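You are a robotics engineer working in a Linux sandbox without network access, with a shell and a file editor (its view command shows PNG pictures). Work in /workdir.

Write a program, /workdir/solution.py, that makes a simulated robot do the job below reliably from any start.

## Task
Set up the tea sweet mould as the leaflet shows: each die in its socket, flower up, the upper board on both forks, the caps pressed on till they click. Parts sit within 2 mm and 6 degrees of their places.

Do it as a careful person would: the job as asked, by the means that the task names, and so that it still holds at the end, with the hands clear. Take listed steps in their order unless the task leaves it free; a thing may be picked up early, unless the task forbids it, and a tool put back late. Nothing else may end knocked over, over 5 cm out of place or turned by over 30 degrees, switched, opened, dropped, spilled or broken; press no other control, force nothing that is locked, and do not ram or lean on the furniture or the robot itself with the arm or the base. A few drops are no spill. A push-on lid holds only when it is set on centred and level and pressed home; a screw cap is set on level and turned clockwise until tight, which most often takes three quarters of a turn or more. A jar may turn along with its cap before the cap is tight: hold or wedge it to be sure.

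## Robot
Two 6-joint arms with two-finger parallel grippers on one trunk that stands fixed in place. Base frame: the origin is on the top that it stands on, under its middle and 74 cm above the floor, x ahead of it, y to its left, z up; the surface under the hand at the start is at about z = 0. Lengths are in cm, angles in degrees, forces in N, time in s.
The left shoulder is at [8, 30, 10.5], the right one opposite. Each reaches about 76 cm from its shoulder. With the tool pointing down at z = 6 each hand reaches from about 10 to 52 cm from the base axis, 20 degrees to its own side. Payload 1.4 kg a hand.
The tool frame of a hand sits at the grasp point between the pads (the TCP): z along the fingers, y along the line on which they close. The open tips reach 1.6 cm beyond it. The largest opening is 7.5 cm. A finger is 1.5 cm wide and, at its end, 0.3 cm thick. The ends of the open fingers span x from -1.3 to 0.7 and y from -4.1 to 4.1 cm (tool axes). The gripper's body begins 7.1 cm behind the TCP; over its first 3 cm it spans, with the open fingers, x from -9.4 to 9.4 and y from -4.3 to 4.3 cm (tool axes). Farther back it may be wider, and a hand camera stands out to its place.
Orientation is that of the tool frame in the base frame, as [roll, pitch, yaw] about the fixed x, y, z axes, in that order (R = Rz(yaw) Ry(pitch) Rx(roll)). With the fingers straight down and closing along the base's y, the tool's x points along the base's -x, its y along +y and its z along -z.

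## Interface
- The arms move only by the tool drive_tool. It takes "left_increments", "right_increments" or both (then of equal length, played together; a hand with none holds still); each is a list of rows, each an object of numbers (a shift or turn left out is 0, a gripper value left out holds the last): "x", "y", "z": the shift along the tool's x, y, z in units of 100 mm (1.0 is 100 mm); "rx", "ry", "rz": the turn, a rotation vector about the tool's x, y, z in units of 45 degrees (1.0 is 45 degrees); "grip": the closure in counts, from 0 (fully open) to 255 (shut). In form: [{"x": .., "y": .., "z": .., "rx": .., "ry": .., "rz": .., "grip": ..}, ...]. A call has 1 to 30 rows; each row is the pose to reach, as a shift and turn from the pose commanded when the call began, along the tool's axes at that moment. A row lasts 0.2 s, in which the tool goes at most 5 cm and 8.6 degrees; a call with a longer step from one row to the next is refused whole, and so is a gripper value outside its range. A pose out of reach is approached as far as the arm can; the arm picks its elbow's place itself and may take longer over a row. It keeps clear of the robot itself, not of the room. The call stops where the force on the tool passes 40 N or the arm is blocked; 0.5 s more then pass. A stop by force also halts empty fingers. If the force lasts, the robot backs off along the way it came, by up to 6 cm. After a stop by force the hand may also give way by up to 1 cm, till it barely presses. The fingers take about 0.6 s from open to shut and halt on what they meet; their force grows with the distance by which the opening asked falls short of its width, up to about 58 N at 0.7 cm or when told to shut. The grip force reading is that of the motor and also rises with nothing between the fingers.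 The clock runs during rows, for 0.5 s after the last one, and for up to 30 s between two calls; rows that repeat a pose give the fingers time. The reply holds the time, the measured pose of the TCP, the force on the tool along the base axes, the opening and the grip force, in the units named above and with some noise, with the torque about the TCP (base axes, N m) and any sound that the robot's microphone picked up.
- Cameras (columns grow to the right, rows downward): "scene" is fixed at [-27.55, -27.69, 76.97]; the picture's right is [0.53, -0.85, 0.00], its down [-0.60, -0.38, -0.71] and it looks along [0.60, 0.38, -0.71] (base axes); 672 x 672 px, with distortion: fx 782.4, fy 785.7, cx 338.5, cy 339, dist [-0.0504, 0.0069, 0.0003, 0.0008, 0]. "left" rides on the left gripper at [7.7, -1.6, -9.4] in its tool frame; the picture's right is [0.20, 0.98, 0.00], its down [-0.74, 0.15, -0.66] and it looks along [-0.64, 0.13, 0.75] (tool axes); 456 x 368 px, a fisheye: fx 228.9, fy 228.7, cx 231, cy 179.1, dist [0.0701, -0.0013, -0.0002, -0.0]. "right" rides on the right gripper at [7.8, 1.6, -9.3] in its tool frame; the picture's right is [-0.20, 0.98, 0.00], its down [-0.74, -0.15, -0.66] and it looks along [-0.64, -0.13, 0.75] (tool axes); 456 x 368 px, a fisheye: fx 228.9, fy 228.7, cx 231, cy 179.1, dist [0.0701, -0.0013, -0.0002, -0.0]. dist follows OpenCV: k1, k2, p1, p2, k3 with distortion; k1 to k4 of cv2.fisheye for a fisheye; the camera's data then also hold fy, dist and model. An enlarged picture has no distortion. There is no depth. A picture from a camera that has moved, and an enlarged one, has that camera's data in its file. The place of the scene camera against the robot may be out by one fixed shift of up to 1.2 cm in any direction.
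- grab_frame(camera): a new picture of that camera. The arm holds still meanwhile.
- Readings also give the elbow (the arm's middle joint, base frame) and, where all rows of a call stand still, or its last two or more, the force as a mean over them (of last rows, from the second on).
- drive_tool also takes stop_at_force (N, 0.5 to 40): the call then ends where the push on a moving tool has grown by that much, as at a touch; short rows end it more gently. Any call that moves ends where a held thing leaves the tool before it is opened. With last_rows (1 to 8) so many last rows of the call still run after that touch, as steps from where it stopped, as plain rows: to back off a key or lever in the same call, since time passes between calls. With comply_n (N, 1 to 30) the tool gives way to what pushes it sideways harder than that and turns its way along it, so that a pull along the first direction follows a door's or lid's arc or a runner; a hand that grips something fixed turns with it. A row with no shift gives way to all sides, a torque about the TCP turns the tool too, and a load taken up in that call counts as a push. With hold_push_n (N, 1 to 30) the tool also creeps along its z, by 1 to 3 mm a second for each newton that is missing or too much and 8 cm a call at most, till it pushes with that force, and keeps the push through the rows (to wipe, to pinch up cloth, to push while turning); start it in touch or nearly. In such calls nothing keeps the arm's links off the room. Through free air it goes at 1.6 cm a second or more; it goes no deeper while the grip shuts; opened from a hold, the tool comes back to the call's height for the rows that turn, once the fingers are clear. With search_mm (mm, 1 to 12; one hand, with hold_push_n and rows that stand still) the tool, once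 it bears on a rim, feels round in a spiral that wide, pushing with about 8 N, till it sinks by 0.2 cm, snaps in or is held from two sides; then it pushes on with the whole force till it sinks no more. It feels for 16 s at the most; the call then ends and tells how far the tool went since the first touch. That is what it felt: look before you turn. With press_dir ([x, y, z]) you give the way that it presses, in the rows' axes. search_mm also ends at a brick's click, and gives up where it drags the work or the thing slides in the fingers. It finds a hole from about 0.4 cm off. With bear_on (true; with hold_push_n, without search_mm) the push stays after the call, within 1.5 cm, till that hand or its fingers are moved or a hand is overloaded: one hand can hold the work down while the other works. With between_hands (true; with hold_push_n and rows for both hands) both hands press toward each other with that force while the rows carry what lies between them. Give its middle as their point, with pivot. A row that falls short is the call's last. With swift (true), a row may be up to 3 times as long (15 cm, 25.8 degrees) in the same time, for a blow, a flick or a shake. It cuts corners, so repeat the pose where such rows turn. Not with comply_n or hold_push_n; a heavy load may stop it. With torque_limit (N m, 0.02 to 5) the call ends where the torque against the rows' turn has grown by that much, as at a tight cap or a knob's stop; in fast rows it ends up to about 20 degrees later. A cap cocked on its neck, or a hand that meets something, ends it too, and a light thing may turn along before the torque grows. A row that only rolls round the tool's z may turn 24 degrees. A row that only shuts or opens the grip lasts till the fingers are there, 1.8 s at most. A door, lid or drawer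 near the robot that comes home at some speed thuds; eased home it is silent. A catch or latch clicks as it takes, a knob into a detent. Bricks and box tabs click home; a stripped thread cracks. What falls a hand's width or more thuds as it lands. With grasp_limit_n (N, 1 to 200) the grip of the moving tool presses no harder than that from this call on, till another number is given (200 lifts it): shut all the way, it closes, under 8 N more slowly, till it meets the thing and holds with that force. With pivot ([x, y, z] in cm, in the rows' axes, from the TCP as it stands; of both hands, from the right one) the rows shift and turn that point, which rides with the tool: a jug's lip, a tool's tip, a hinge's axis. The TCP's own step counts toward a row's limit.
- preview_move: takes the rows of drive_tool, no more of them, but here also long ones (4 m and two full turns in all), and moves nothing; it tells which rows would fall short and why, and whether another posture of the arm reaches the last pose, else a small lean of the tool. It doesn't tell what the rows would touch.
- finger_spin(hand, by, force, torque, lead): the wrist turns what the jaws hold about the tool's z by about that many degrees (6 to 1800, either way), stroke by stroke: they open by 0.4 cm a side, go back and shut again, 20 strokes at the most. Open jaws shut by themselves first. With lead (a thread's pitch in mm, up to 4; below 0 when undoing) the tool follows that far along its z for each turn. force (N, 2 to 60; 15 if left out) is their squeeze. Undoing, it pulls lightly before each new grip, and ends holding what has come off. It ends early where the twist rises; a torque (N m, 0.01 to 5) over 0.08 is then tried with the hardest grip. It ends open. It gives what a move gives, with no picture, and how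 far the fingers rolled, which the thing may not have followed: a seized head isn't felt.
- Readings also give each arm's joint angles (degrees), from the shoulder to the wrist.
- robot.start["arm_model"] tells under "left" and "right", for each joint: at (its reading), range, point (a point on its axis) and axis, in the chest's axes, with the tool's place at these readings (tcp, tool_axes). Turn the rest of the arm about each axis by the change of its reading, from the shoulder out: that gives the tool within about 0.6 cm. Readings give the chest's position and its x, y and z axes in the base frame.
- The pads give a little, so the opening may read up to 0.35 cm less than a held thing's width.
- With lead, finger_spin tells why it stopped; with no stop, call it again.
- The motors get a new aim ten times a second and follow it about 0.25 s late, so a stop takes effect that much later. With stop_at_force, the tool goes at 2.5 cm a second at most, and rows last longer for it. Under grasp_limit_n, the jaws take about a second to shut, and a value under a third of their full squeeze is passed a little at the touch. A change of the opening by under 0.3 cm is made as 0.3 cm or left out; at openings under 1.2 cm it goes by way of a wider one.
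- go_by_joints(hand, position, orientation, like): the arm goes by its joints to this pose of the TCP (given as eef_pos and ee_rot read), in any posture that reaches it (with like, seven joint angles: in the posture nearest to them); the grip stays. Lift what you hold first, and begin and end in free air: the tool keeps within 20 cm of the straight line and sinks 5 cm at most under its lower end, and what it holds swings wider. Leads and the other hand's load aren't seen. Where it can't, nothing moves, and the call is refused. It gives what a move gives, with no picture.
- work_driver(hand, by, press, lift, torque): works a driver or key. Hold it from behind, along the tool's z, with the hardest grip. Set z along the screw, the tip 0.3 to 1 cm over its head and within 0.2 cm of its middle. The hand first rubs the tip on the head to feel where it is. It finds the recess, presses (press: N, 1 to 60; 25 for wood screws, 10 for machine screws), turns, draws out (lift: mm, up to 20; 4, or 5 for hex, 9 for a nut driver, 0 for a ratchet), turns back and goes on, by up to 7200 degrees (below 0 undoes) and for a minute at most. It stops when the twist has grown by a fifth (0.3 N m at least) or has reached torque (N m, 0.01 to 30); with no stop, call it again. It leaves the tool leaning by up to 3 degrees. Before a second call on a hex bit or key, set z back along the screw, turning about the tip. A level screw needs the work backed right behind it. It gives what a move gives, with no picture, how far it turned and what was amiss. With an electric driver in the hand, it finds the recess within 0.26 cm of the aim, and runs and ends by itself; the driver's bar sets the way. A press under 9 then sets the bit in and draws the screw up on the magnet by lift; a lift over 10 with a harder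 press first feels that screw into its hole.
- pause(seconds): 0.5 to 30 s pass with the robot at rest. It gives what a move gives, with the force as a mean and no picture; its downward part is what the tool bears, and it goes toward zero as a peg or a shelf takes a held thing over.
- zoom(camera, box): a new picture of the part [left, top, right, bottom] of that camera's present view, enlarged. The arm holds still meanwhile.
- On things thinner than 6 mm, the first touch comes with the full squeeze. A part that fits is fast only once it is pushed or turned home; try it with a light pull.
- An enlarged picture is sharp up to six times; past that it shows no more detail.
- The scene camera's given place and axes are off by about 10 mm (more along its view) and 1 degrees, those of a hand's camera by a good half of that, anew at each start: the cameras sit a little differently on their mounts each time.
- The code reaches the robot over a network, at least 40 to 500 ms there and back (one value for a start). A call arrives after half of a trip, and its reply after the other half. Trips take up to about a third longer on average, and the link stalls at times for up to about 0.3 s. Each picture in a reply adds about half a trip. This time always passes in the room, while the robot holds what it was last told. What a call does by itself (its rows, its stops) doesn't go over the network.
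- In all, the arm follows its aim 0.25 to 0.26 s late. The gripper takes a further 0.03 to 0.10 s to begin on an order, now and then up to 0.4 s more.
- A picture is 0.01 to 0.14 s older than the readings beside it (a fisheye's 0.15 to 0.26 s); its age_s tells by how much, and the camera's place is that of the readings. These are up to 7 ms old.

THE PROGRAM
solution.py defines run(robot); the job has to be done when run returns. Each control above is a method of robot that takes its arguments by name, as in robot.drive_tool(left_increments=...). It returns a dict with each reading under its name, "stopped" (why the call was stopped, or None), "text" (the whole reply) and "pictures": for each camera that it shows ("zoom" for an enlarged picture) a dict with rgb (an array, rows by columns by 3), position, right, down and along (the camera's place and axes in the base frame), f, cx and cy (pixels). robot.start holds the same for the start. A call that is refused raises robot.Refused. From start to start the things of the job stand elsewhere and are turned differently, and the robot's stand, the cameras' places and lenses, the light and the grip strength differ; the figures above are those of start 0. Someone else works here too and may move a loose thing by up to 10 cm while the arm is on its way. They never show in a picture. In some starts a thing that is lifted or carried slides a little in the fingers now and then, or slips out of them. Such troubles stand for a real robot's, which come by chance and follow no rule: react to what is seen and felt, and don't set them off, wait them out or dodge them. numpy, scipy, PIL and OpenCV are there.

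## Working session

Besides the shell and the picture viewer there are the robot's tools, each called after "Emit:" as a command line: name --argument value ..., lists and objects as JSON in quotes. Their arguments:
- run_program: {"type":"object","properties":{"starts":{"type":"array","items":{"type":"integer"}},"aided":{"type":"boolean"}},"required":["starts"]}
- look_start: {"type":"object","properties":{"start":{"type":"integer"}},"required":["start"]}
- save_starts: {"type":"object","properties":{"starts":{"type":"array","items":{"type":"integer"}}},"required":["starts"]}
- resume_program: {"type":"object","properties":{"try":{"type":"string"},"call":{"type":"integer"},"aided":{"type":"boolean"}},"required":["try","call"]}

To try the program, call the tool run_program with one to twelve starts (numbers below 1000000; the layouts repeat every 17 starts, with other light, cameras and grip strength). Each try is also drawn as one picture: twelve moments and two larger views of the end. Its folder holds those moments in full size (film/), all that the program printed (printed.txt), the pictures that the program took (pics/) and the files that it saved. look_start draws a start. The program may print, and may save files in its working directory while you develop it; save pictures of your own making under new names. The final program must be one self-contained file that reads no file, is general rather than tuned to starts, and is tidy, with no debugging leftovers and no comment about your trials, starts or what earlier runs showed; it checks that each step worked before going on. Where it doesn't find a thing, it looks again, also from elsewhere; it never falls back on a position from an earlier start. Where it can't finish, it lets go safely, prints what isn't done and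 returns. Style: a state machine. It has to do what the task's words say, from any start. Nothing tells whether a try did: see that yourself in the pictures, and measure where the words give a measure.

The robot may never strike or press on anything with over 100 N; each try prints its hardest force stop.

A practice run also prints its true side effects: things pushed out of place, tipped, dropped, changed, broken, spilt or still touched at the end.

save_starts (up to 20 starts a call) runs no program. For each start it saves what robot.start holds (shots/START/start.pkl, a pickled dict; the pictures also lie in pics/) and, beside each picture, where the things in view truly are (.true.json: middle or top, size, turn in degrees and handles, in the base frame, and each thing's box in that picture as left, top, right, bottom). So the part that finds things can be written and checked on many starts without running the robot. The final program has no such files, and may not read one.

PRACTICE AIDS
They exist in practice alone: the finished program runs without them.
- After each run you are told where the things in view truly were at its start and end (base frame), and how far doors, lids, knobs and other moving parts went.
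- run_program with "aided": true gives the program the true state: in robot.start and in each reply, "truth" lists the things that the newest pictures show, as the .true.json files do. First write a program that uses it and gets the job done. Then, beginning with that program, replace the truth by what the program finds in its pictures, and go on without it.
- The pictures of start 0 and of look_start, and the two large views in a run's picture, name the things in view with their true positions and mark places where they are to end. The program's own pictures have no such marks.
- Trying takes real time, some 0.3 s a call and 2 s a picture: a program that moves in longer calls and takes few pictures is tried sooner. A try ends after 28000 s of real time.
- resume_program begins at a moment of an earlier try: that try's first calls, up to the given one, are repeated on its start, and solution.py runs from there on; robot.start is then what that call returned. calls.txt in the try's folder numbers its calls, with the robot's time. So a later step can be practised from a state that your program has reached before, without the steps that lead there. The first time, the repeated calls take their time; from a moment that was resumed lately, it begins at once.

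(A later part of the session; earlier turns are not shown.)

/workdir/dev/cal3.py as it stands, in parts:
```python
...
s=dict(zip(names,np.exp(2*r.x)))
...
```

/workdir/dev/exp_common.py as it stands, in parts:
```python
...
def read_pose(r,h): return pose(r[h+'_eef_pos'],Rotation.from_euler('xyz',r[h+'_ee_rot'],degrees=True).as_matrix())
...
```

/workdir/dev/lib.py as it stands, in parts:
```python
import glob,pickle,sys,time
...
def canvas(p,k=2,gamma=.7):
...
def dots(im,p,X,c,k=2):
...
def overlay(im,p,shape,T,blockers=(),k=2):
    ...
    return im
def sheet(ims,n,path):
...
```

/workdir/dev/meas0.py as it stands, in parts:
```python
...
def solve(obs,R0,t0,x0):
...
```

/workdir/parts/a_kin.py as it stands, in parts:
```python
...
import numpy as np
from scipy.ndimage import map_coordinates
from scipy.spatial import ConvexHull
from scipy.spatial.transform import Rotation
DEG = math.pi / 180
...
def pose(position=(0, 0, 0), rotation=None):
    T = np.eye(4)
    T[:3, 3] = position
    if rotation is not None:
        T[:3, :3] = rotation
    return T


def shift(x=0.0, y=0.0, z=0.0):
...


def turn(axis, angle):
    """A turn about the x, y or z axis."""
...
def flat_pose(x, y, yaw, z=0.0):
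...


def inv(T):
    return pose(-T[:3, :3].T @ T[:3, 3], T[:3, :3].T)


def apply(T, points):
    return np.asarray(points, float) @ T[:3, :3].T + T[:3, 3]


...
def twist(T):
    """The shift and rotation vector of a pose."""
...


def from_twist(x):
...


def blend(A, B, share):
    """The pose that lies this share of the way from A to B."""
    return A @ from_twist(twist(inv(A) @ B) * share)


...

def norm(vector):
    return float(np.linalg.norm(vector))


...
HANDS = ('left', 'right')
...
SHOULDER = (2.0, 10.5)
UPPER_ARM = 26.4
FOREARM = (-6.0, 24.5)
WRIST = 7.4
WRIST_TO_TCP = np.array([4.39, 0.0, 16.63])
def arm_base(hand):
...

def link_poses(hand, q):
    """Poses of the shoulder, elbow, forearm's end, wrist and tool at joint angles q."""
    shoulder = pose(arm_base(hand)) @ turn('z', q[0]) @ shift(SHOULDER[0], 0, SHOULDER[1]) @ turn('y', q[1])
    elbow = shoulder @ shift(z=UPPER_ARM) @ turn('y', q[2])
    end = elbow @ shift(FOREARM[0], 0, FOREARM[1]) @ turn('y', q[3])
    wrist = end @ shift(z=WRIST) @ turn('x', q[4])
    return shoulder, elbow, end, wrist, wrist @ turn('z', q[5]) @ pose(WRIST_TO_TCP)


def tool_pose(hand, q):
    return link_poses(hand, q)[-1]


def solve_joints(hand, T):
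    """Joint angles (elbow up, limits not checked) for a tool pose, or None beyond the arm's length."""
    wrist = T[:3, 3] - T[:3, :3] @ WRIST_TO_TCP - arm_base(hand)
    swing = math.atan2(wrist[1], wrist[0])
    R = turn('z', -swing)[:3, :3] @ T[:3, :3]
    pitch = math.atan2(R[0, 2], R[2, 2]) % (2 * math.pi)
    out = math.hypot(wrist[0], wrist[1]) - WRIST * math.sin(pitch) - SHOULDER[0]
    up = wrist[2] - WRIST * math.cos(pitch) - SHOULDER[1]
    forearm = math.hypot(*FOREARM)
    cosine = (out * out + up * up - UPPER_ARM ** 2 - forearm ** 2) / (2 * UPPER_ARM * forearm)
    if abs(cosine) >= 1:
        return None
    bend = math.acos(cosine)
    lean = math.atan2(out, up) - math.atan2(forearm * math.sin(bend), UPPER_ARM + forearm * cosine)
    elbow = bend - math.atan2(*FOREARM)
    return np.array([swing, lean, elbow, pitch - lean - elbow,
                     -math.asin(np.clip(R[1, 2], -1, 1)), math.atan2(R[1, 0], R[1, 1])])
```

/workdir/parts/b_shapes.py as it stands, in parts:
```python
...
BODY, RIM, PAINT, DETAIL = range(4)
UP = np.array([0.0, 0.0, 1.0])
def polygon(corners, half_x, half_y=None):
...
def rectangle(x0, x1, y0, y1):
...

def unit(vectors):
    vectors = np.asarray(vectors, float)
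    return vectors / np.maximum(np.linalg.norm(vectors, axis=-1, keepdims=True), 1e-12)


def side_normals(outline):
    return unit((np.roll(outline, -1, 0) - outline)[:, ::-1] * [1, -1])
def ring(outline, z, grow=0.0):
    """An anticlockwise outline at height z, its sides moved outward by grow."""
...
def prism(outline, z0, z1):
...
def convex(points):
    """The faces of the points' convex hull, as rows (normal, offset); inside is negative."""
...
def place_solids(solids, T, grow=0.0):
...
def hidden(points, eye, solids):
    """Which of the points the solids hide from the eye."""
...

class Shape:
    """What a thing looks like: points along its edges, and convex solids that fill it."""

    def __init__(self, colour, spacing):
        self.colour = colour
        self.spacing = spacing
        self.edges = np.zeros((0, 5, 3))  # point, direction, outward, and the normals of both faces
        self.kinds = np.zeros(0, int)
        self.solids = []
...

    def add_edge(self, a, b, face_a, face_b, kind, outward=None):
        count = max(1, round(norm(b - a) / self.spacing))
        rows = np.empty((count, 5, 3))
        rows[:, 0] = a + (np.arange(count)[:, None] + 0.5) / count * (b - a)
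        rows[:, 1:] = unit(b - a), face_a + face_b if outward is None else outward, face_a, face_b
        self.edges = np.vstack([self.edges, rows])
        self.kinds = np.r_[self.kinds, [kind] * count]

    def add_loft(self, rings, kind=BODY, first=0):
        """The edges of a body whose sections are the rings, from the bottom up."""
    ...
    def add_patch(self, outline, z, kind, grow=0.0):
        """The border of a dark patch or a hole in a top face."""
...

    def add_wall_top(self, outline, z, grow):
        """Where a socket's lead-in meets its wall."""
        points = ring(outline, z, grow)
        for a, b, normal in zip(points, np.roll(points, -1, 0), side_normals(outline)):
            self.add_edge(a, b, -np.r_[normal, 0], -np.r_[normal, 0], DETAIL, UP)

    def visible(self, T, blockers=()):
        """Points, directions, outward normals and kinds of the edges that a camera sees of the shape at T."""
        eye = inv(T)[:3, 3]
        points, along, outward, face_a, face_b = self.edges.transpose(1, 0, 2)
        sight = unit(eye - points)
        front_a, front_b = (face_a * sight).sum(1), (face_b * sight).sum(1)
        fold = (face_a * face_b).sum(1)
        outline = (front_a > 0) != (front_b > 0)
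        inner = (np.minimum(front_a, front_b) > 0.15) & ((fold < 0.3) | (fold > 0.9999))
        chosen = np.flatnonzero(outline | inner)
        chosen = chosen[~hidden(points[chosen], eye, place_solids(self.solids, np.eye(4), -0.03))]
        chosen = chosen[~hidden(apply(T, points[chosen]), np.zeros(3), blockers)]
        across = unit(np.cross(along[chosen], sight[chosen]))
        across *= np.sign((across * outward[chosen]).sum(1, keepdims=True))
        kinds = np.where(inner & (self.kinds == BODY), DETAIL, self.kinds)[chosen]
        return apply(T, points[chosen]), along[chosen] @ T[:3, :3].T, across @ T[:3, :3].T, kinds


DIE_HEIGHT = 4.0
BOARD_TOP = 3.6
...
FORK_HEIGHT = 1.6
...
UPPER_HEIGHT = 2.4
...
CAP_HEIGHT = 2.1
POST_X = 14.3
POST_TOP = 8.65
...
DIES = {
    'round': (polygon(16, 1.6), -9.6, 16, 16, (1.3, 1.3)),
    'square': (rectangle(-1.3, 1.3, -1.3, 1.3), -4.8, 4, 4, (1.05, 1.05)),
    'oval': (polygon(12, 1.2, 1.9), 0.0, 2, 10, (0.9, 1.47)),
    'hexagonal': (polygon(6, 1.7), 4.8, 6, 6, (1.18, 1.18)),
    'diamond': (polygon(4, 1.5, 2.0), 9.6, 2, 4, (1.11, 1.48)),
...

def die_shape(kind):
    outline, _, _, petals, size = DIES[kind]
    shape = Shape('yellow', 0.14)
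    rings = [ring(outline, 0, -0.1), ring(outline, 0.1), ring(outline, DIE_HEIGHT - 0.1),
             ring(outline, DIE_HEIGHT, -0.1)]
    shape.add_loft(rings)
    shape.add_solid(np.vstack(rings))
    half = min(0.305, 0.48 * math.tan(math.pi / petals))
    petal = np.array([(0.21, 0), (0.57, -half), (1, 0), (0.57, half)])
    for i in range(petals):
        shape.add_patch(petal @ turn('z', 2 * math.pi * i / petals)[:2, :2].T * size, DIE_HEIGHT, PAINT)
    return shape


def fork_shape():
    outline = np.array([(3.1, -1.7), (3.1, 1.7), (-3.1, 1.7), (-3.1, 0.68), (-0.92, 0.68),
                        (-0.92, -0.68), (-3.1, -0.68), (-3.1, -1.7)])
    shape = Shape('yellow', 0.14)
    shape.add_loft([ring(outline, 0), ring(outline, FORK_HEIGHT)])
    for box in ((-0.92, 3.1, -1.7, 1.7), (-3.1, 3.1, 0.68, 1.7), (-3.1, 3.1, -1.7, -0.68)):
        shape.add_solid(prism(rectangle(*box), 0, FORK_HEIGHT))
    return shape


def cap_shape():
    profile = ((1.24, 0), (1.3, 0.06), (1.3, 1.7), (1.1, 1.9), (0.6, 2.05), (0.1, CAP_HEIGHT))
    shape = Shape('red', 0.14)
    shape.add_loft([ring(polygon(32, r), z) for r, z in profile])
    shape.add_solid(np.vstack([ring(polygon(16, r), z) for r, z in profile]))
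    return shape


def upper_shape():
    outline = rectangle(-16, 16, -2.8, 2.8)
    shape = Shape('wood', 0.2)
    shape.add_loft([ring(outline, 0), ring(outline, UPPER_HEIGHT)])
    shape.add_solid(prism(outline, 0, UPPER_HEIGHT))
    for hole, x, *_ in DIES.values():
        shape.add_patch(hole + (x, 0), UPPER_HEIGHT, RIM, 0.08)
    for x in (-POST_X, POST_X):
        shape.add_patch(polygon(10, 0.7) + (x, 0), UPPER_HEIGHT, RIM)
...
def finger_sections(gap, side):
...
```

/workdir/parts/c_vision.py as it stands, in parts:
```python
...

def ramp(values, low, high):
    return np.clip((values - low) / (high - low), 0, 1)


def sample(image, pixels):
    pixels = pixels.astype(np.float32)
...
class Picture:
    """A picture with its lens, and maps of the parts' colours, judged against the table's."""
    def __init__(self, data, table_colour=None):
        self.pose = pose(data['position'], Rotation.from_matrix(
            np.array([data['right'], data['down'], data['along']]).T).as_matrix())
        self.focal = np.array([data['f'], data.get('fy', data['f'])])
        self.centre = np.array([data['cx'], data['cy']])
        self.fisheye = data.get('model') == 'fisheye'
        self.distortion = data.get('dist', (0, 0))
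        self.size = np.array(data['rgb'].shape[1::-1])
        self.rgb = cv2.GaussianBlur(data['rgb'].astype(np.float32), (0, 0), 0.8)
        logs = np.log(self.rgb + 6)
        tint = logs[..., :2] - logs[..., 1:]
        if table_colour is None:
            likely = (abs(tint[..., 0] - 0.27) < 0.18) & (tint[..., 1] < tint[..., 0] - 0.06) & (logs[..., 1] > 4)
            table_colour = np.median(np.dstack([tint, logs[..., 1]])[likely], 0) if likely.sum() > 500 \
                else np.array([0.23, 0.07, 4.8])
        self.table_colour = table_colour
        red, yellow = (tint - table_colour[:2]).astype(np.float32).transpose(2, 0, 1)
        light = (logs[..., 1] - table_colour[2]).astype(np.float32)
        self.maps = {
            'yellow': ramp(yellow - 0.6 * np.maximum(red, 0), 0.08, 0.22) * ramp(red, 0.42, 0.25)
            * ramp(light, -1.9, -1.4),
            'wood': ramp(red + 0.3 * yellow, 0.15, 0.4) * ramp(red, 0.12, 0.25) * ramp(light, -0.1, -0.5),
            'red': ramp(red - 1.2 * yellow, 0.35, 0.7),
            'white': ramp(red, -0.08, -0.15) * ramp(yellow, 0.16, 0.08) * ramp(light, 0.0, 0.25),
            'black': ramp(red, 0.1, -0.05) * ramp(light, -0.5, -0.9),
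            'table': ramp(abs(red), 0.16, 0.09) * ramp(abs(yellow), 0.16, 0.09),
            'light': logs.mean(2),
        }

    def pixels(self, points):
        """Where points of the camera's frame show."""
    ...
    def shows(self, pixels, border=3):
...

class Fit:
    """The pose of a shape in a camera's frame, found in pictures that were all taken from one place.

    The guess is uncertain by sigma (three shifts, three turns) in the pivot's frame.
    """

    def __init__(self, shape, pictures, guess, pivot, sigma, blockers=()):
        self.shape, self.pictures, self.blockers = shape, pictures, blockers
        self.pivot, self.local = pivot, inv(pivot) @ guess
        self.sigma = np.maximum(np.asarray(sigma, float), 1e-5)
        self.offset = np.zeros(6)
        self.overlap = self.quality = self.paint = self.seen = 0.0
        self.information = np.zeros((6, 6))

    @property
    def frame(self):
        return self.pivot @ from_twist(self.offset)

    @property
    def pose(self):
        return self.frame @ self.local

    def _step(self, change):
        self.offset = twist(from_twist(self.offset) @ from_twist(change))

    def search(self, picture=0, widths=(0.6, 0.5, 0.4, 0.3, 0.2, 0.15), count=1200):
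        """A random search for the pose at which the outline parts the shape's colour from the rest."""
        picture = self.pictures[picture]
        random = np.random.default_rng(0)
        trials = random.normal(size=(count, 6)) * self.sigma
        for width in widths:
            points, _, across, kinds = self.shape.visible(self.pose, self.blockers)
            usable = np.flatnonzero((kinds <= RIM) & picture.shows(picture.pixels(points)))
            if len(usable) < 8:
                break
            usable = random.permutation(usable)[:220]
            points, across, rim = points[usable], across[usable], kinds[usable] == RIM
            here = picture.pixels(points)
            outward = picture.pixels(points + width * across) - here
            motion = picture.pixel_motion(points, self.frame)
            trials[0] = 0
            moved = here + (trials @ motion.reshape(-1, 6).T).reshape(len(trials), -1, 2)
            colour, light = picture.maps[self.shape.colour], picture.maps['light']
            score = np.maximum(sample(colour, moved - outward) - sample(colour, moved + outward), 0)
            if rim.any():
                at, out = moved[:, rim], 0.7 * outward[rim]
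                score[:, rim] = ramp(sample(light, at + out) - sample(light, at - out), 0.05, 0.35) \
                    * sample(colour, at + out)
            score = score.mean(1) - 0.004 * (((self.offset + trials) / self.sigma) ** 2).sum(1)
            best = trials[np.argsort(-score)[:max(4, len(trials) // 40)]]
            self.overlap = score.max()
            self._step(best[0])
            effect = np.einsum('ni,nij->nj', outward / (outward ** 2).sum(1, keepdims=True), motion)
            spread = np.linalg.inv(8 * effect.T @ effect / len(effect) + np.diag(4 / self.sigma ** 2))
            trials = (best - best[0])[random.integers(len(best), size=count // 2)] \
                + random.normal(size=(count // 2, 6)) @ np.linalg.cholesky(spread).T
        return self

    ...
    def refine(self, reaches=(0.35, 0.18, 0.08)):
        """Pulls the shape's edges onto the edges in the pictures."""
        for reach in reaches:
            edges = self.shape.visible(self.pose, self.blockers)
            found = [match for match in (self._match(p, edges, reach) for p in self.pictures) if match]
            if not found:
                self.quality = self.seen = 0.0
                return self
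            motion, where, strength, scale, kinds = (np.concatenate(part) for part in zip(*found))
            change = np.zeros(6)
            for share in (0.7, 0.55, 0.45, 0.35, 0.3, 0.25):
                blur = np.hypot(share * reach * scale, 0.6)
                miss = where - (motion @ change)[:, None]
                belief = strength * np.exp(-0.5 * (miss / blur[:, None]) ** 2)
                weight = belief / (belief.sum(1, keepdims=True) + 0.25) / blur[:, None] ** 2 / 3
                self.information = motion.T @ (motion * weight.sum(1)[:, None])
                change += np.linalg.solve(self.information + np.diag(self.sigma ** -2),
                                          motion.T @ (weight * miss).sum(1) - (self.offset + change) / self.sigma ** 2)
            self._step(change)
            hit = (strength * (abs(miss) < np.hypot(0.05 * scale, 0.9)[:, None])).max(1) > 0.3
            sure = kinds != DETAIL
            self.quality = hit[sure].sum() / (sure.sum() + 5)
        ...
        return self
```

```bash
cd /workdir/dev && cat >> cal3.py <<'E'
mounts={}
for y,K,G,key in sets:
    al=np.linalg.solve(sum(s[n]*K[n] for n in names),y)
    mounts[key]=np.r_[s['mp']*G['mp'].T@al,s['mr']*G['mr'].T@al*DEG]
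pickle.dump(mounts,open('mounts.pkl','wb'))
E
python cal3.py >/dev/null; cat > fing0.py <<'E'
from lib import *
mounts=pickle.load(open('mounts.pkl','rb'))
NOM={'left':from_twist(np.r_[7.601,-1.512,-9.328,np.array([-34.35,-27.97,74.67])*DEG]),'right':from_twist(np.r_[7.885,1.586,-9.258,np.array([-29.5,-36.25,96.79])*DEG])}
views=[]
for d in sorted({k[0] for k in mounts}):
    L=pickle.load(open('../runs/'+d+'/log.pkl','rb'))
    for e in L:
        if e['tag']=='grip':
            h=e['hand']; views.append(dict(key=(d,h),gap=e['reply'][h+'_finger_gap'],pics=e['pics'],nom=NOM[h],mount=mounts[d,h]))
pickle.dump(views,open('fviews.pkl','wb'))
ims=[]
for v in (views[1],views[7],views[10]):
    p=Picture(v['pics'][1]); im=canvas(p,1,.4); C=inv(v['nom']@from_twist(v['mount']))
    for side in (-1,1):
        S=finger_sections(v['gap'],side)
        for a,b in zip(S,S[1:]):
            for i in range(4):
                dots(im,p,apply(C,np.linspace(a[i],b[i],30)),(0,255,0),1); dots(im,p,apply(C,np.linspace(a[i],a[i-1],10)),(0,0,255),1)
    ims.append(im)
sheet(ims,3,'/tmp/a.png')
E
python fing0.py
```

```text
(no output)
```

View /tmp/a.png

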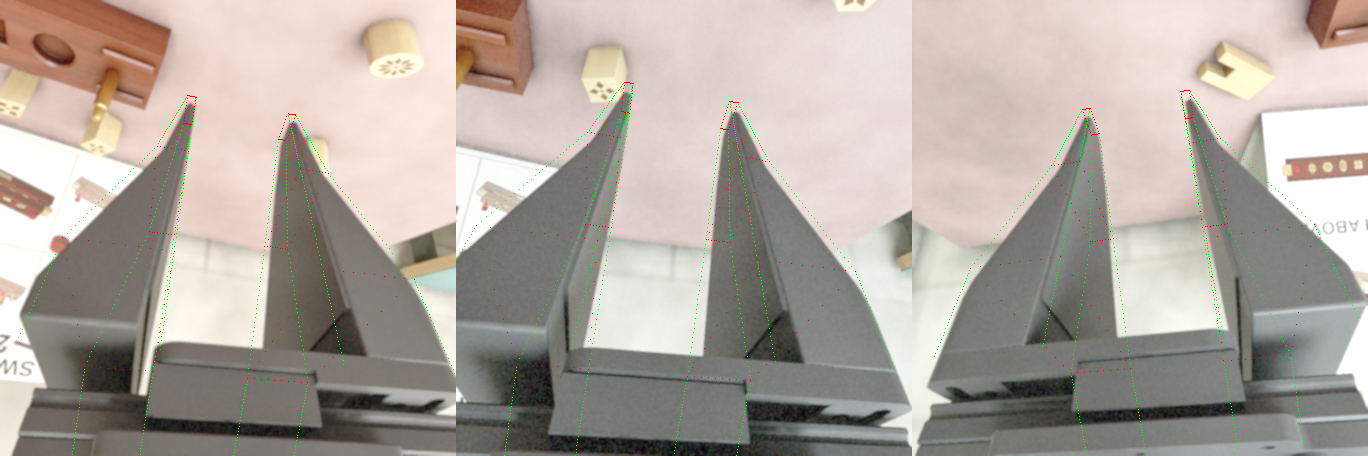

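```bash
cd /workdir/dev && cat > fing1.py <<'E'
from lib import *
from scipy.optimize import least_squares
views=pickle.load(open('fviews.pkl','rb')); keys=sorted({v['key'] for v in views})
for v in views:
    p=v['p']=Picture(v['pics'][1],Picture(v['pics'][0]).table_colour)
    g=cv2.resize(p.rgb.mean(2),None,fx=3,fy=3,interpolation=cv2.INTER_CUBIC)
    k=np.ones((25,25),np.uint8); lo,hi=cv2.erode(g,k),cv2.dilate(g,k)
    m=np.where(hi-lo>50,g<(hi+lo)/2,g<55).astype(np.uint8)
    v['sdf']=cv2.GaussianBlur(cv2.distanceTransform(1-m,cv2.DIST_L2,5)-cv2.distanceTransform(m,cv2.DIST_L2,5),(0,0),1.5)/3
    p.maps=None
s0=np.array([(1.5,-.5,.55,0,.2),(-1.4,-3.3,.65,0.05,.75),(-3.8,-5.6,.7,.15,1.7)])
sg=np.array([(.1,.2,.2,.002,.2),(.5,.6,.3,.2,.3),(.01,1,.4,.3,.4)])
t=np.linspace(.08,.92,8)[:,None]
def pts(S,gap,eye):
    out=[]
    for side in (-1,1):
        c=lambda i,a,b: np.array([S[i,a],side*(gap/2+S[i,b]),S[i,0]])
        segs=[(c(0,2,4),c(1,2,4),t),(c(1,2,4),c(2,2,4),t),(c(0,2,4),c(0,2,3),t[2:6])]
        if gap/2-side*eye[1]>1.2 and gap>1: segs+=[(c(0,2,3),c(0,1,3),t[2:6]),(c(0,1,3),c(1,1,3),t),(c(1,1,3),c(2,1,3),t)]
        out+=[a+(b-a)*u for a,b,u in segs]
    return np.vstack(out)
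def res(x):
    S=s0+x[:15].reshape(3,5)*sg; r=[x]
    for v in views:
        i=keys.index(v['key']); M=v['nom']@from_twist(v['mount']+x[15+6*i:21+6*i]*[.08,.08,.08,.002,.002,.002])
        u=v['p'].pixels(apply(inv(M),pts(S,v['gap'],(v['nom']@from_twist(v['mount']))[:3,3])))
        r.append(map_coordinates(v['sdf'],((u+.5)*3-.5).T[::-1],order=1,mode='nearest')*v['p'].shows(u,6)/1.0)
    return np.concatenate(r)
r=least_squares(res,np.zeros(75),loss='cauchy',f_scale=3,diff_step=None,max_nfev=25)
r=least_squares(res,r.x,loss='cauchy',f_scale=1,max_nfev=25)
np.set_printoptions(precision=3)
print(s0+r.x[:15].reshape(3,5)*sg); print(r.x[15:].reshape(-1,6)*[.08,.08,.08,.11,.11,.11]); print(np.percentile(abs(r.fun[75:]),[50,80,95]))
E
python fing1.py
```

```text
[[ 1.180 -0.599  0.612 -0.001  0.259]
 [-1.609 -2.791  0.748  0.021  0.656]
 [-3.836 -4.909  0.771  0.214  1.560]]
[[-0.025  0.035 -0.030  0.004  0.018 -0.241]
 [-0.060 -0.010  0.067 -0.046  0.022 -0.071]
 [-0.030 -0.069  0.080 -0.059 -0.003 -0.089]
 [-0.086 -0.027  0.058 -0.031  0.070  0.032]
 [-0.015  0.035  0.042 -0.031  0.011  0.088]
 [-0.033  0.001  0.043  0.119 -0.031  0.014]
 [-0.018  0.007  0.056  0.051 -0.062 -0.097]
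 [-0.037  0.027  0.064 -0.016 -0.013 -0.099]
 [-0.005  0.049  0.021  0.067 -0.042  0.005]
 [-0.013  0.042  0.043 -0.018  0.012  0.339]]
[ 0.465  1.373  2.218]
```

```bash
cd /workdir && df -h . | tail -1; ls runs/008_start0 runs/008_start0/pics | head -24 | tr '\n' ' '; du -sh runs/008_start0/pics; head -8 runs/008_start0/calls.txt | cut -c1-150; rm -rf runs/007_*
cd dev; cat > v2.py <<'E'
from lib import *
ims=[cv2.resize(pickle.load(open('../shots/%d/start.pkl'%i,'rb'))['pictures']['scene']['rgb'][...,::-1],(336,336),interpolation=cv2.INTER_AREA) for i in range(1,17)]
sheet(ims,4,'/tmp/a.png')
E
python v2.py
```

```text
/dev/vda        252G  2.0G   80G   3% /
runs/008_start0: calls.txt film film.png log.pkl pics printed.txt solution.py  runs/008_start0/pics: 000_left.json 000_left.png 000_right.json 000_right.png 000_scene.json 000_scene.png 006_left.json 006_left.png 007_zoom.json 007_zoom.png 009_left.json 009_left.png 010_zoom.json 010_zoom.png 13M	runs/008_start0/pics
1 1.6 s drive_tool
2 3.5 s drive_tool
3 4.5 s go_by_joints
4 6.5 s drive_tool
5 6.8 s grab_frame
6 7.2 s zoom
7 9.0 s drive_tool
8 9.3 s grab_frame
```

View /tmp/a.png

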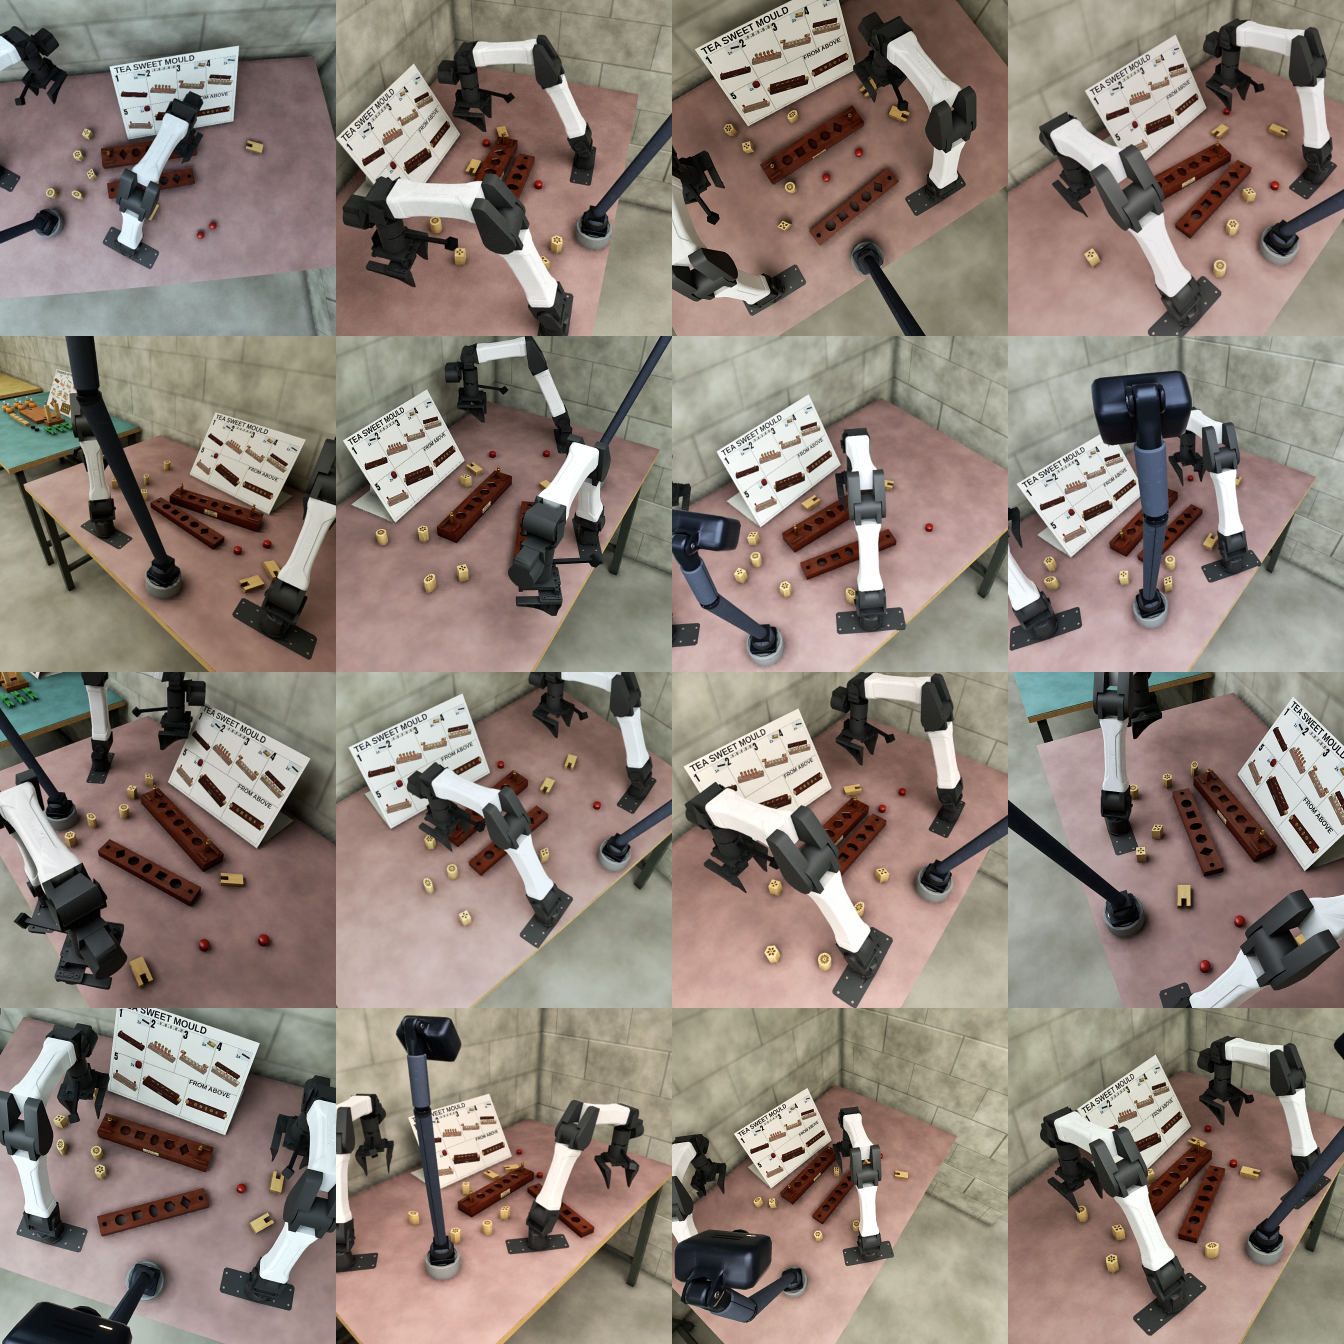

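```bash
cd /workdir && mkdir -p old && cp -r parts old/parts_v0 && python - <<'E'
import re
p='/workdir/parts/a_kin.py'
s=open(p).read()
s=s.replace('''from scipy.ndimage import map_coordinates
''','''from scipy.sparse.csgraph import dijkstra
''')
s=s.replace('''    T = np.eye(4)
    T[i, i] = T[j, j] = math.cos(angle)
    T[j, i] = math.sin(angle)
    T[i, j] = -T[j, i]
    return T
''','''    T = np.zeros(np.shape(angle) + (4, 4)) + np.eye(4)
    T[..., i, i] = T[..., j, j] = np.cos(angle)
    T[..., j, i] = np.sin(angle)
    T[..., i, j] = -T[..., j, i]
    return T
''')
s=s.replace('''    return pose(-T[:3, :3].T @ T[:3, 3], T[:3, :3].T)
''','''    return np.linalg.inv(T)
''')
s=s.replace('''    return np.asarray(points, float) @ T[:3, :3].T + T[:3, 3]
''','''    """The points as moved by a pose, or by each of a stack of poses."""
    origin = T[:3, 3] if T.ndim == 2 else T[:, None, :3, 3]
    return np.asarray(points, float) @ T[..., :3, :3].swapaxes(-1, -2) + origin
''')
s=s.replace('''def blend(A, B, share):''','''def adjoint(T):
    """Takes a small twist from a frame's own axes to those of its parent."""
    R = T[:3, :3]
    return np.block([[R, np.cross(T[:3, 3], R.T).T], [np.zeros((3, 3)), R]])


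def spread(shifts, degrees, frame=np.eye(4)):
    """The covariance of a twist with these standard deviations along and about the frame's axes."""
    root = adjoint(frame) * np.r_[np.ones(3) * shifts, np.ones(3) * degrees * DEG]
    return root @ root.T


def blend(A, B, share):''')
s=s.replace('''def norm(vector):
    return float(np.linalg.norm(vector))
''','''def norm(vectors):
    return np.linalg.norm(vectors, axis=-1)


def unit(vectors):
    return np.asarray(vectors, float) / np.maximum(norm(vectors), 1e-12)[..., None]


def ramp(values, low, high):
    return np.clip((values - low) / (high - low), 0, 1)
''')
s=s[:s.index('def link_poses')]+'''def link_poses(hand, q):
    """Poses of the shoulder, elbow, forearm's end, wrist and tool at joint angles q."""
    q = np.asarray(q).T
    shoulder = pose(arm_base(hand)) @ turn('z', q[0]) @ shift(SHOULDER[0], 0, SHOULDER[1]) @ turn('y', q[1])
    elbow = shoulder @ shift(z=UPPER_ARM) @ turn('y', q[2])
    end = elbow @ shift(FOREARM[0], 0, FOREARM[1]) @ turn('y', q[3])
    wrist = end @ shift(z=WRIST) @ turn('x', q[4])
    return shoulder, elbow, end, wrist, wrist @ turn('z', q[5]) @ pose(WRIST_TO_TCP)


def tool_pose(hand, q):
    return link_poses(hand, q)[-1]


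def joint_twists(hand, q):
    """The twist in the base frame that each joint makes, as columns."""
    shoulder, elbow, end, wrist, _ = link_poses(hand, q)
    frames = pose(arm_base(hand)), shoulder, elbow, end, wrist, wrist
    return np.array([adjoint(T)[:, axis] for T, axis in zip(frames, (5, 4, 4, 4, 3, 5))]).T


def solve_joints(hand, T):
    """Joint angles (elbow up, limits not checked) for tool poses; not a number beyond the arm's length."""
    x, y, z = np.moveaxis(T[..., :3, 3] - T[..., :3, :3] @ WRIST_TO_TCP - arm_base(hand), -1, 0)
    swing = np.arctan2(y, x)
    R = turn('z', -swing) @ T
    pitch = np.arctan2(R[..., 0, 2], R[..., 2, 2]) % (2 * math.pi)
    out = np.hypot(x, y) - WRIST * np.sin(pitch) - SHOULDER[0]
    up = z - WRIST * np.cos(pitch) - SHOULDER[1]
    forearm = math.hypot(*FOREARM)
    cosine = (out * out + up * up - UPPER_ARM ** 2 - forearm ** 2) / (2 * UPPER_ARM * forearm)
    bend = np.arccos(np.where(abs(cosine) < 1, cosine, np.nan))
    lean = np.arctan2(out, up) - np.arctan2(forearm * np.sin(bend), UPPER_ARM + forearm * cosine)
    elbow = bend - math.atan2(*FOREARM)
    return np.stack([swing, lean, elbow, pitch - lean - elbow,
                     -np.arcsin(np.clip(R[..., 1, 2], -1, 1)), np.arctan2(R[..., 1, 0], R[..., 1, 1])], -1)
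'''
open(p,'w').write(s)

p='/workdir/parts/b_shapes.py'
s=open(p).read()
s=s.replace('''def unit(vectors):
    vectors = np.asarray(vectors, float)
    return vectors / np.maximum(np.linalg.norm(vectors, axis=-1, keepdims=True), 1e-12)


''','')
a=s.index('class Shape:'); b=s.index('    def add_edge')
s=s[:a]+'''class Body:
    """The room that something takes: convex solids that hide what is behind, and boxes to keep clear of."""

    def __init__(self, *blocks):
        self.solids, self.hulls, self.boxes = [], [], []
        for block in blocks:
            self.add_block(*block)

    def add_solid(self, points):
        self.solids.append(convex(points))
        self.hulls.append(points)

    def add_box(self, x0, x1, y0, y1, z0, z1, rounding=0.0, frame=np.eye(4)):
        low, high = np.array([x0, y0, z0]), np.array([x1, y1, z1])
        self.boxes.append((frame @ pose((low + high) / 2), (high - low) / 2, rounding))

    def add_block(self, x0, x1, y0, y1, z0, z1, rounding=0.0):
        self.add_solid(prism(rectangle(x0, x1, y0, y1), z0, z1))
        self.add_box(x0, x1, y0, y1, z0, z1, rounding)


class Shape(Body):
    """A kind of thing: points along its edges, and how it may lie and be gripped. Its origin is under its middle."""

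    def __init__(self, colour, outline, height, turns=1, spacing=0.14):
        super().__init__()
        self.colour, self.outline, self.height, self.spacing = colour, outline, height, spacing
        self.middle = UP * height / 2
        self.radius = norm(ring(outline, height / 2)).max()
        self.skin = np.vstack([np.linspace(a, b, math.ceil(norm(b - a) / 1.2), endpoint=False)
                               for points in (ring(outline, 0), ring(outline, height))
                               for a, b in zip(points, np.roll(points, -1, 0))])
        self.symmetries = turn('z', np.arange(turns) * 2 * math.pi / turns)
        self.edges = np.zeros((0, 5, 3))  # point, direction, outward, and the normals of both faces
        self.kinds = np.zeros(0, int)
        self.rests = [np.eye(4)]
        self.grasps = []  # tool pose, width, cost

    def add_rest(self, rotation, height):
        """A way to lie on the table, with the middle at this height."""
        self.rests.append(shift(z=height) @ rotation @ pose(-self.middle))

    def add_grasps(self, point, heading, width, tilts, cost=0.0):
        """Grasps with the pads on both sides of the point, tilted about the line on which they close."""
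        for tilt in tilts:
            tool = pose(point) @ turn('z', heading) @ turn('y', (180 - tilt) * DEG) @ shift(z=-PAD)
            self.grasps.append((tool, width, cost))

'''+s[b:]
a=s.index('    def visible'); b=s.index('DIE_HEIGHT =')
s=s[:a]+'''    def visible(self, T, blockers=(), backdrop=()):
        """Points, directions, outward normals and kinds of the edges that a camera sees of the shape at T.

        The backdrop is what has the shape's own colour, so that an outline in front of it is faint.
        """
        eye = inv(T)[:3, 3]
        points, along, outward, face_a, face_b = self.edges.transpose(1, 0, 2)
        sight = unit(eye - points)
        front_a, front_b = (face_a * sight).sum(1), (face_b * sight).sum(1)
        fold = (face_a * face_b).sum(1)
        outline = (front_a > 0) != (front_b > 0)
        inner = (np.minimum(front_a, front_b) > 0.15) & ((fold < 0.3) | (fold > 0.9999))
        chosen = np.flatnonzero(outline | inner)
        chosen = chosen[~hidden(points[chosen], eye, place_solids(self.solids, np.eye(4), -0.03))]
        chosen = chosen[~hidden(apply(T, points[chosen]), np.zeros(3), blockers)]
        across = unit(np.cross(along[chosen], sight[chosen]))
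        across *= np.sign((across * outward[chosen]).sum(1, keepdims=True))
        seen = apply(T, points[chosen])
        faint = inner[chosen] | hidden(9 * seen, np.zeros(3), backdrop)
        kinds = np.where(faint & (self.kinds[chosen] == BODY), DETAIL, self.kinds[chosen])
        return seen, along[chosen] @ T[:3, :3].T, across @ T[:3, :3].T, kinds


OPEN = 7.5
PAD = 0.55  # the middle of what the fingertips hold lies this far beyond the TCP
'''+s[b:]
a=s.index('def die_shape')
s=s[:a]+'''def die_shape(kind):
    outline, _, turns, petals, size = DIES[kind]
    shape = Shape('yellow', outline, DIE_HEIGHT, turns)
    rings = [ring(outline, 0, -0.1), ring(outline, 0.1), ring(outline, DIE_HEIGHT - 0.1),
             ring(outline, DIE_HEIGHT, -0.1)]
    shape.add_loft(rings)
    shape.add_solid(np.vstack(rings))
    x, y = outline.max(0)
    shape.add_box(-x, x, -y, y, 0, DIE_HEIGHT, 0 if kind == 'square' else 1.1)
    half = min(0.305, 0.48 * math.tan(math.pi / petals))
    petal = np.array([(0.21, 0), (0.57, -half), (1, 0), (0.57, half)])
    for i in range(petals):
        shape.add_patch(petal @ turn('z', 2 * math.pi * i / petals)[:2, :2].T * size, DIE_HEIGHT, PAINT)
    normals = side_normals(outline)
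    depths = (normals * outline).sum(1)
    for normal, depth in list(zip(normals, depths))[:len(outline) // turns]:
        heading = math.atan2(normal[1], normal[0])
        narrowest = depth < depths.min() + 0.01
        if narrowest:
            shape.add_rest(turn('y', 90 * DEG) @ turn('z', -heading), depth)
        if narrowest or depth > depths.max() - 0.01:
            for z, cost in ((2.7, 0.0), (1.4, 1.0)):
                shape.add_grasps(UP * z, heading + 90 * DEG, 2 * depth, range(-180, 180, 10), cost + (not narrowest))
    shape.add_rest(turn('y', math.pi), DIE_HEIGHT / 2)
    return shape


def fork_shape():
    outline = np.array([(3.1, -1.7), (3.1, 1.7), (-3.1, 1.7), (-3.1, 0.68), (-0.92, 0.68),
                        (-0.92, -0.68), (-3.1, -0.68), (-3.1, -1.7)])
    shape = Shape('yellow', outline, FORK_HEIGHT)
    shape.add_loft([ring(outline, 0), ring(outline, FORK_HEIGHT)])
    for box in ((-0.92, 3.1, -1.7, 1.7), (-3.1, 3.1, 0.68, 1.7), (-3.1, 3.1, -1.7, -0.68)):
        shape.add_solid(prism(rectangle(*box), 0, FORK_HEIGHT))
    shape.add_box(-3.1, 3.1, -1.7, 1.7, 0, FORK_HEIGHT)
    for heading in (0, math.pi):
        shape.add_grasps((0.9, 0, 1.5), heading, 3.4, range(-30, 50, 10))
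    return shape


def cap_shape():
    profile = ((1.24, 0), (1.3, 0.06), (1.3, 1.7), (1.1, 1.9), (0.6, 2.05), (0.1, CAP_HEIGHT))
    shape = Shape('red', polygon(12, 1.3), CAP_HEIGHT, 24)
    shape.add_loft([ring(polygon(32, r), z) for r, z in profile])
    shape.add_solid(np.vstack([ring(polygon(16, r), z) for r, z in profile]))
    shape.add_box(-1.3, 1.3, -1.3, 1.3, 0, CAP_HEIGHT, 1.3)
    shape.add_rest(turn('y', 90 * DEG), 1.3)
    shape.add_rest(turn('y', math.pi), CAP_HEIGHT / 2)
    shape.add_grasps(UP * 1.2, 0, 2.6, range(-180, 180, 10))
    return shape


def upper_shape():
    outline = rectangle(-16, 16, -2.8, 2.8)
    shape = Shape('wood', outline, UPPER_HEIGHT, spacing=0.2)
    shape.add_loft([ring(outline, 0), ring(outline, UPPER_HEIGHT)])
    shape.add_block(-16, 16, -2.8, 2.8, 0, UPPER_HEIGHT)
    for hole, x, *_ in DIES.values():
        shape.add_patch(hole + (x, 0), UPPER_HEIGHT, RIM, 0.08)
    for x in (-POST_X, POST_X):
        shape.add_patch(polygon(10, 0.7) + (x, 0), UPPER_HEIGHT, RIM)
    for x in range(-8, 9, 2):
        for heading in (0, math.pi):
            shape.add_grasps((x, 0, 1.3), heading, 5.6, range(-20, 40, 10), (x / 5) ** 2)
    return shape


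def lower_shape():
    outline = rectangle(-17.8, 17.8, -3.6, 3.6)
    shape = Shape('wood', outline, BOARD_TOP, spacing=0.2)
    shape.add_loft([ring(outline, 0), ring(outline, BOARD_TOP)])
    shape.add_solid(prism(outline, 0, BOARD_TOP - 0.05))
    shape.add_box(-17.8, 17.8, -3.6, 3.6, 0, BOARD_TOP)
    for hole, x, *_ in DIES.values():
        shape.add_patch(hole + (x, 0), BOARD_TOP, RIM, 0.17)
    profile = ((0.6, BOARD_TOP), (0.6, 7.35), (0.47, 7.5), (0.4, 7.51), (0.4, 8.4), (0.25, POST_TOP))
    for end in (-1, 1):
        x = end * POST_X
        post = [ring(polygon(16, r) + (x, 0), z) for r, z in profile]
        shape.add_loft(post, DETAIL, first=1)
        shape.add_solid(np.vstack(post[:2])[::2])
        shape.add_solid(np.vstack(post[3:])[::2])
        shape.add_box(x - 0.6, x + 0.6, -0.6, 0.6, 0, POST_TOP, 0.6)
        for side in (-1, 1):
            rail = rectangle(-2, 2, -0.41, 0.41) + (end * 15.35, side * 2.16)
            rings = [ring(rail, BOARD_TOP), ring(rail, BOARD_TOP + 0.25), ring(rail, BOARD_TOP + 0.4, -0.15)]
            shape.add_loft(rings, DETAIL)
            shape.add_solid(np.vstack(rings))
    return shape


def leaflet_shape():
    shape = Shape('white', rectangle(-21, 21, -9.65, 9.65), 26.5, spacing=0.5)
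    sheet = rectangle(-21, 21, 0, math.hypot(9.65, 26.5))
    front = shift(y=-9.65) @ turn('x', math.atan2(26.5, 9.65))
    shape.add_loft([apply(front, ring(sheet, z)) for z in (-0.1, 0)])
    shape.add_solid(np.vstack([ring(shape.outline, 0), apply(front, ring(sheet, 0))]))
    for frame in (front, turn('z', math.pi) @ front):
        shape.add_box(-21.5, 21.5, 0, 29, -0.5, 0.5, frame=frame)
    return shape


SHAPES = {kind: die_shape(kind) for kind in DIES}
SHAPES.update(fork=fork_shape(), cap=cap_shape(), upper=upper_shape(), lower=lower_shape(), leaflet=leaflet_shape())

# sections of a finger: z, from x, to x, from y, to y
FINGER = ((-3.84, -4.91, 0.77, 0.21, 1.56), (-1.61, -2.79, 0.75, 0.02, 0.66), (1.18, -0.6, 0.61, 0.0, 0.26))
FINGER_ROOM = ((-6.8, -9.3, 0.8, 0, 2.3), (-4.9, -9.3, 0.8, 0, 2.3), (-3.7, -5.3, 0.8, 0, 1.7),
               (-1.5, -3.1, 0.8, 0, 0.75), (1.5, -0.5, 0.7, 0, 0.3))


def finger_rings(sections, gap):
    """For each finger, its sections at this opening."""
    return [[ring(rectangle(x0, x1, *sorted((side * (gap / 2 + y0), side * (gap / 2 + y1)))), z)
             for z, x0, x1, y0, y1 in sections] for side in (-1, 1)]


def fingers_shape(gap):
    shape = Shape('black', rectangle(-4, 1, -4, 4), 1)
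    for rings in finger_rings(FINGER, gap):
        shape.add_loft(rings, first=2)
    return shape


def gripper_body(gap):
    body = Body((-9.3, 0.3, -4.3, 4.3, -8.6, -6.5), (-7.3, -1.5, -2.9, 2.9, -19, -8.6, 2.9),
                (-1.5, 9.8, -3.4, 3.4, -13.5, -10.9))
    body.add_box(-9.3, 0.8, -gap / 2 - 2.3, gap / 2 + 2.3, -6.8, 1.6)
    for rings in finger_rings(FINGER_ROOM, gap):
        for pair in zip(rings, rings[1:]):
            body.add_solid(np.vstack(pair))
    return body


LINKS = (Body((-3.5, 3.5, -4, 4, -3.5, 30)), Body((-9.5, -2.5, -4, 4, -2, 28)), Body((-9.3, 3, -3.5, 3.5, -3, 10.7)))
ARM_FOOT = Body((-3.6, 3.6, -10, 10, 0, 2), (-4.5, 4.5, -4.5, 4.5, 0, 14, 4.5))
MAST = Body((-5, 5, -5, 5, 0, 7, 5), (-2.6, 2.6, -2.6, 2.6, 0, 62, 2.6), (-4, 5, -7, 7, 58, 70))


'''
a=s.index('    def add_wall_top'); b=s.index('    def visible')
s=s[:a]+s[b:]
open(p,'w').write(s)

p='/workdir/parts/c_vision.py'
s=open(p).read()
s=s.replace('''def ramp(values, low, high):
    return np.clip((values - low) / (high - low), 0, 1)


''','')
a=s.index('class Fit:'); b=s.index('    def search')
s=s[:a]+'''class Fit:
    """The pose of a shape in a camera's frame, found in pictures that were all taken from one place.

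    The doubt is the covariance of the guess, in the shape's own frame.
    """

    def __init__(self, shape, pictures, guess, doubt, blockers=(), backdrop=()):
        self.shape, self.pictures, self.guess = shape, pictures, guess
        self.blockers, self.backdrop = blockers, backdrop
        self.doubt = doubt + spread(0.003, 0.01)
        self.stiffness = inv(self.doubt)
        self.offset = np.zeros(6)
        self.overlap = self.quality = self.paint = self.seen = self.expected = 0.0
        self.information = np.zeros((6, 6))

    @property
    def pose(self):
        return self.guess @ from_twist(self.offset)

    def _edges(self):
        return self.shape.visible(self.pose, self.blockers, self.backdrop)

    def _step(self, change):
        self.offset = twist(from_twist(self.offset) @ from_twist(change))

'''+s[b:]
s=s.replace('self.frame','self.pose')
s=s.replace('trials = random.normal(size=(count, 6)) * self.sigma','trials = random.normal(size=(count, 6)) @ np.linalg.cholesky(self.doubt).T')
s=s.replace('points, _, across, kinds = self.shape.visible(self.pose, self.blockers)','points, _, across, kinds = self._edges()')
s=s.replace('edges = self.shape.visible(self.pose, self.blockers)\n','edges = self._edges()\n')
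s=s.replace('''            score = score.mean(1) - 0.004 * (((self.offset + trials) / self.sigma) ** 2).sum(1)
''','''            offsets = self.offset + trials
            score = score.mean(1) - 0.004 * (offsets @ self.stiffness * offsets).sum(1)
''')
s=s.replace('spread = np.linalg.inv(8 * effect.T @ effect / len(effect) + np.diag(4 / self.sigma ** 2))','scatter = inv(8 * effect.T @ effect / len(effect) + 4 * self.stiffness)').replace('np.linalg.cholesky(spread)','np.linalg.cholesky(scatter)')
s=s.replace('''np.linalg.solve(self.information + np.diag(self.sigma ** -2),
                                          motion.T @ (weight * miss).sum(1) - (self.offset + change) / self.sigma ** 2)''','''np.linalg.solve(self.information + self.stiffness,
                                          motion.T @ (weight * miss).sum(1) - self.stiffness @ (self.offset + change))''')
open(p,'w').write(s)
E
cd dev; cat > v3.py <<'E'
from lib import *
import json
def wire(im,p,body,T,c):
    C=inv(p.pose)
    for B,h,r in body.boxes:
        P=prism(rectangle(-h[0],h[0],-h[1],h[1]),-h[2],h[2])
        for i in range(4):
            for a,b in ((P[i],P[(i+1)%4]),(P[4+i],P[4+(i+1)%4]),(P[i],P[i+4])): dots(im,p,apply(C@T@B,np.linspace(a,b,int(norm(a-b)*4)+2)),c,1)
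ims=[]
for i in (14,7,6,3):
    s=pickle.load(open('../shots/%d/start.pkl'%i,'rb')); p=Picture(s['pictures']['scene']); im=canvas(p,1)
    wire(im,p,MAST,np.eye(4),(0,255,0))
    for h in HANDS:
        L=link_poses(h,solve_joints(h,read_pose(s,h))); wire(im,p,ARM_FOOT,pose(arm_base(h)),(0,255,0))
        for b,T in zip(LINKS,L): wire(im,p,b,T,(0,0,255))
        wire(im,p,gripper_body(7.5),L[4],(0,255,255))
    tr=json.load(open('../shots/%d/pics/000_scene.true.json'%i)); tr=tr['things'] if isinstance(tr,dict) else tr
    t=[t for t in tr if 'leaflet' in t['name']][0]
    overlay(im,p,SHAPES['leaflet'],inv(p.pose)@flat_pose(*t['centre'][:2],t['yaw']*DEG),(),1); ims.append(im)
sheet(ims,2,'/tmp/a.png')
E
python v3.py
```

```text
(no output)
```

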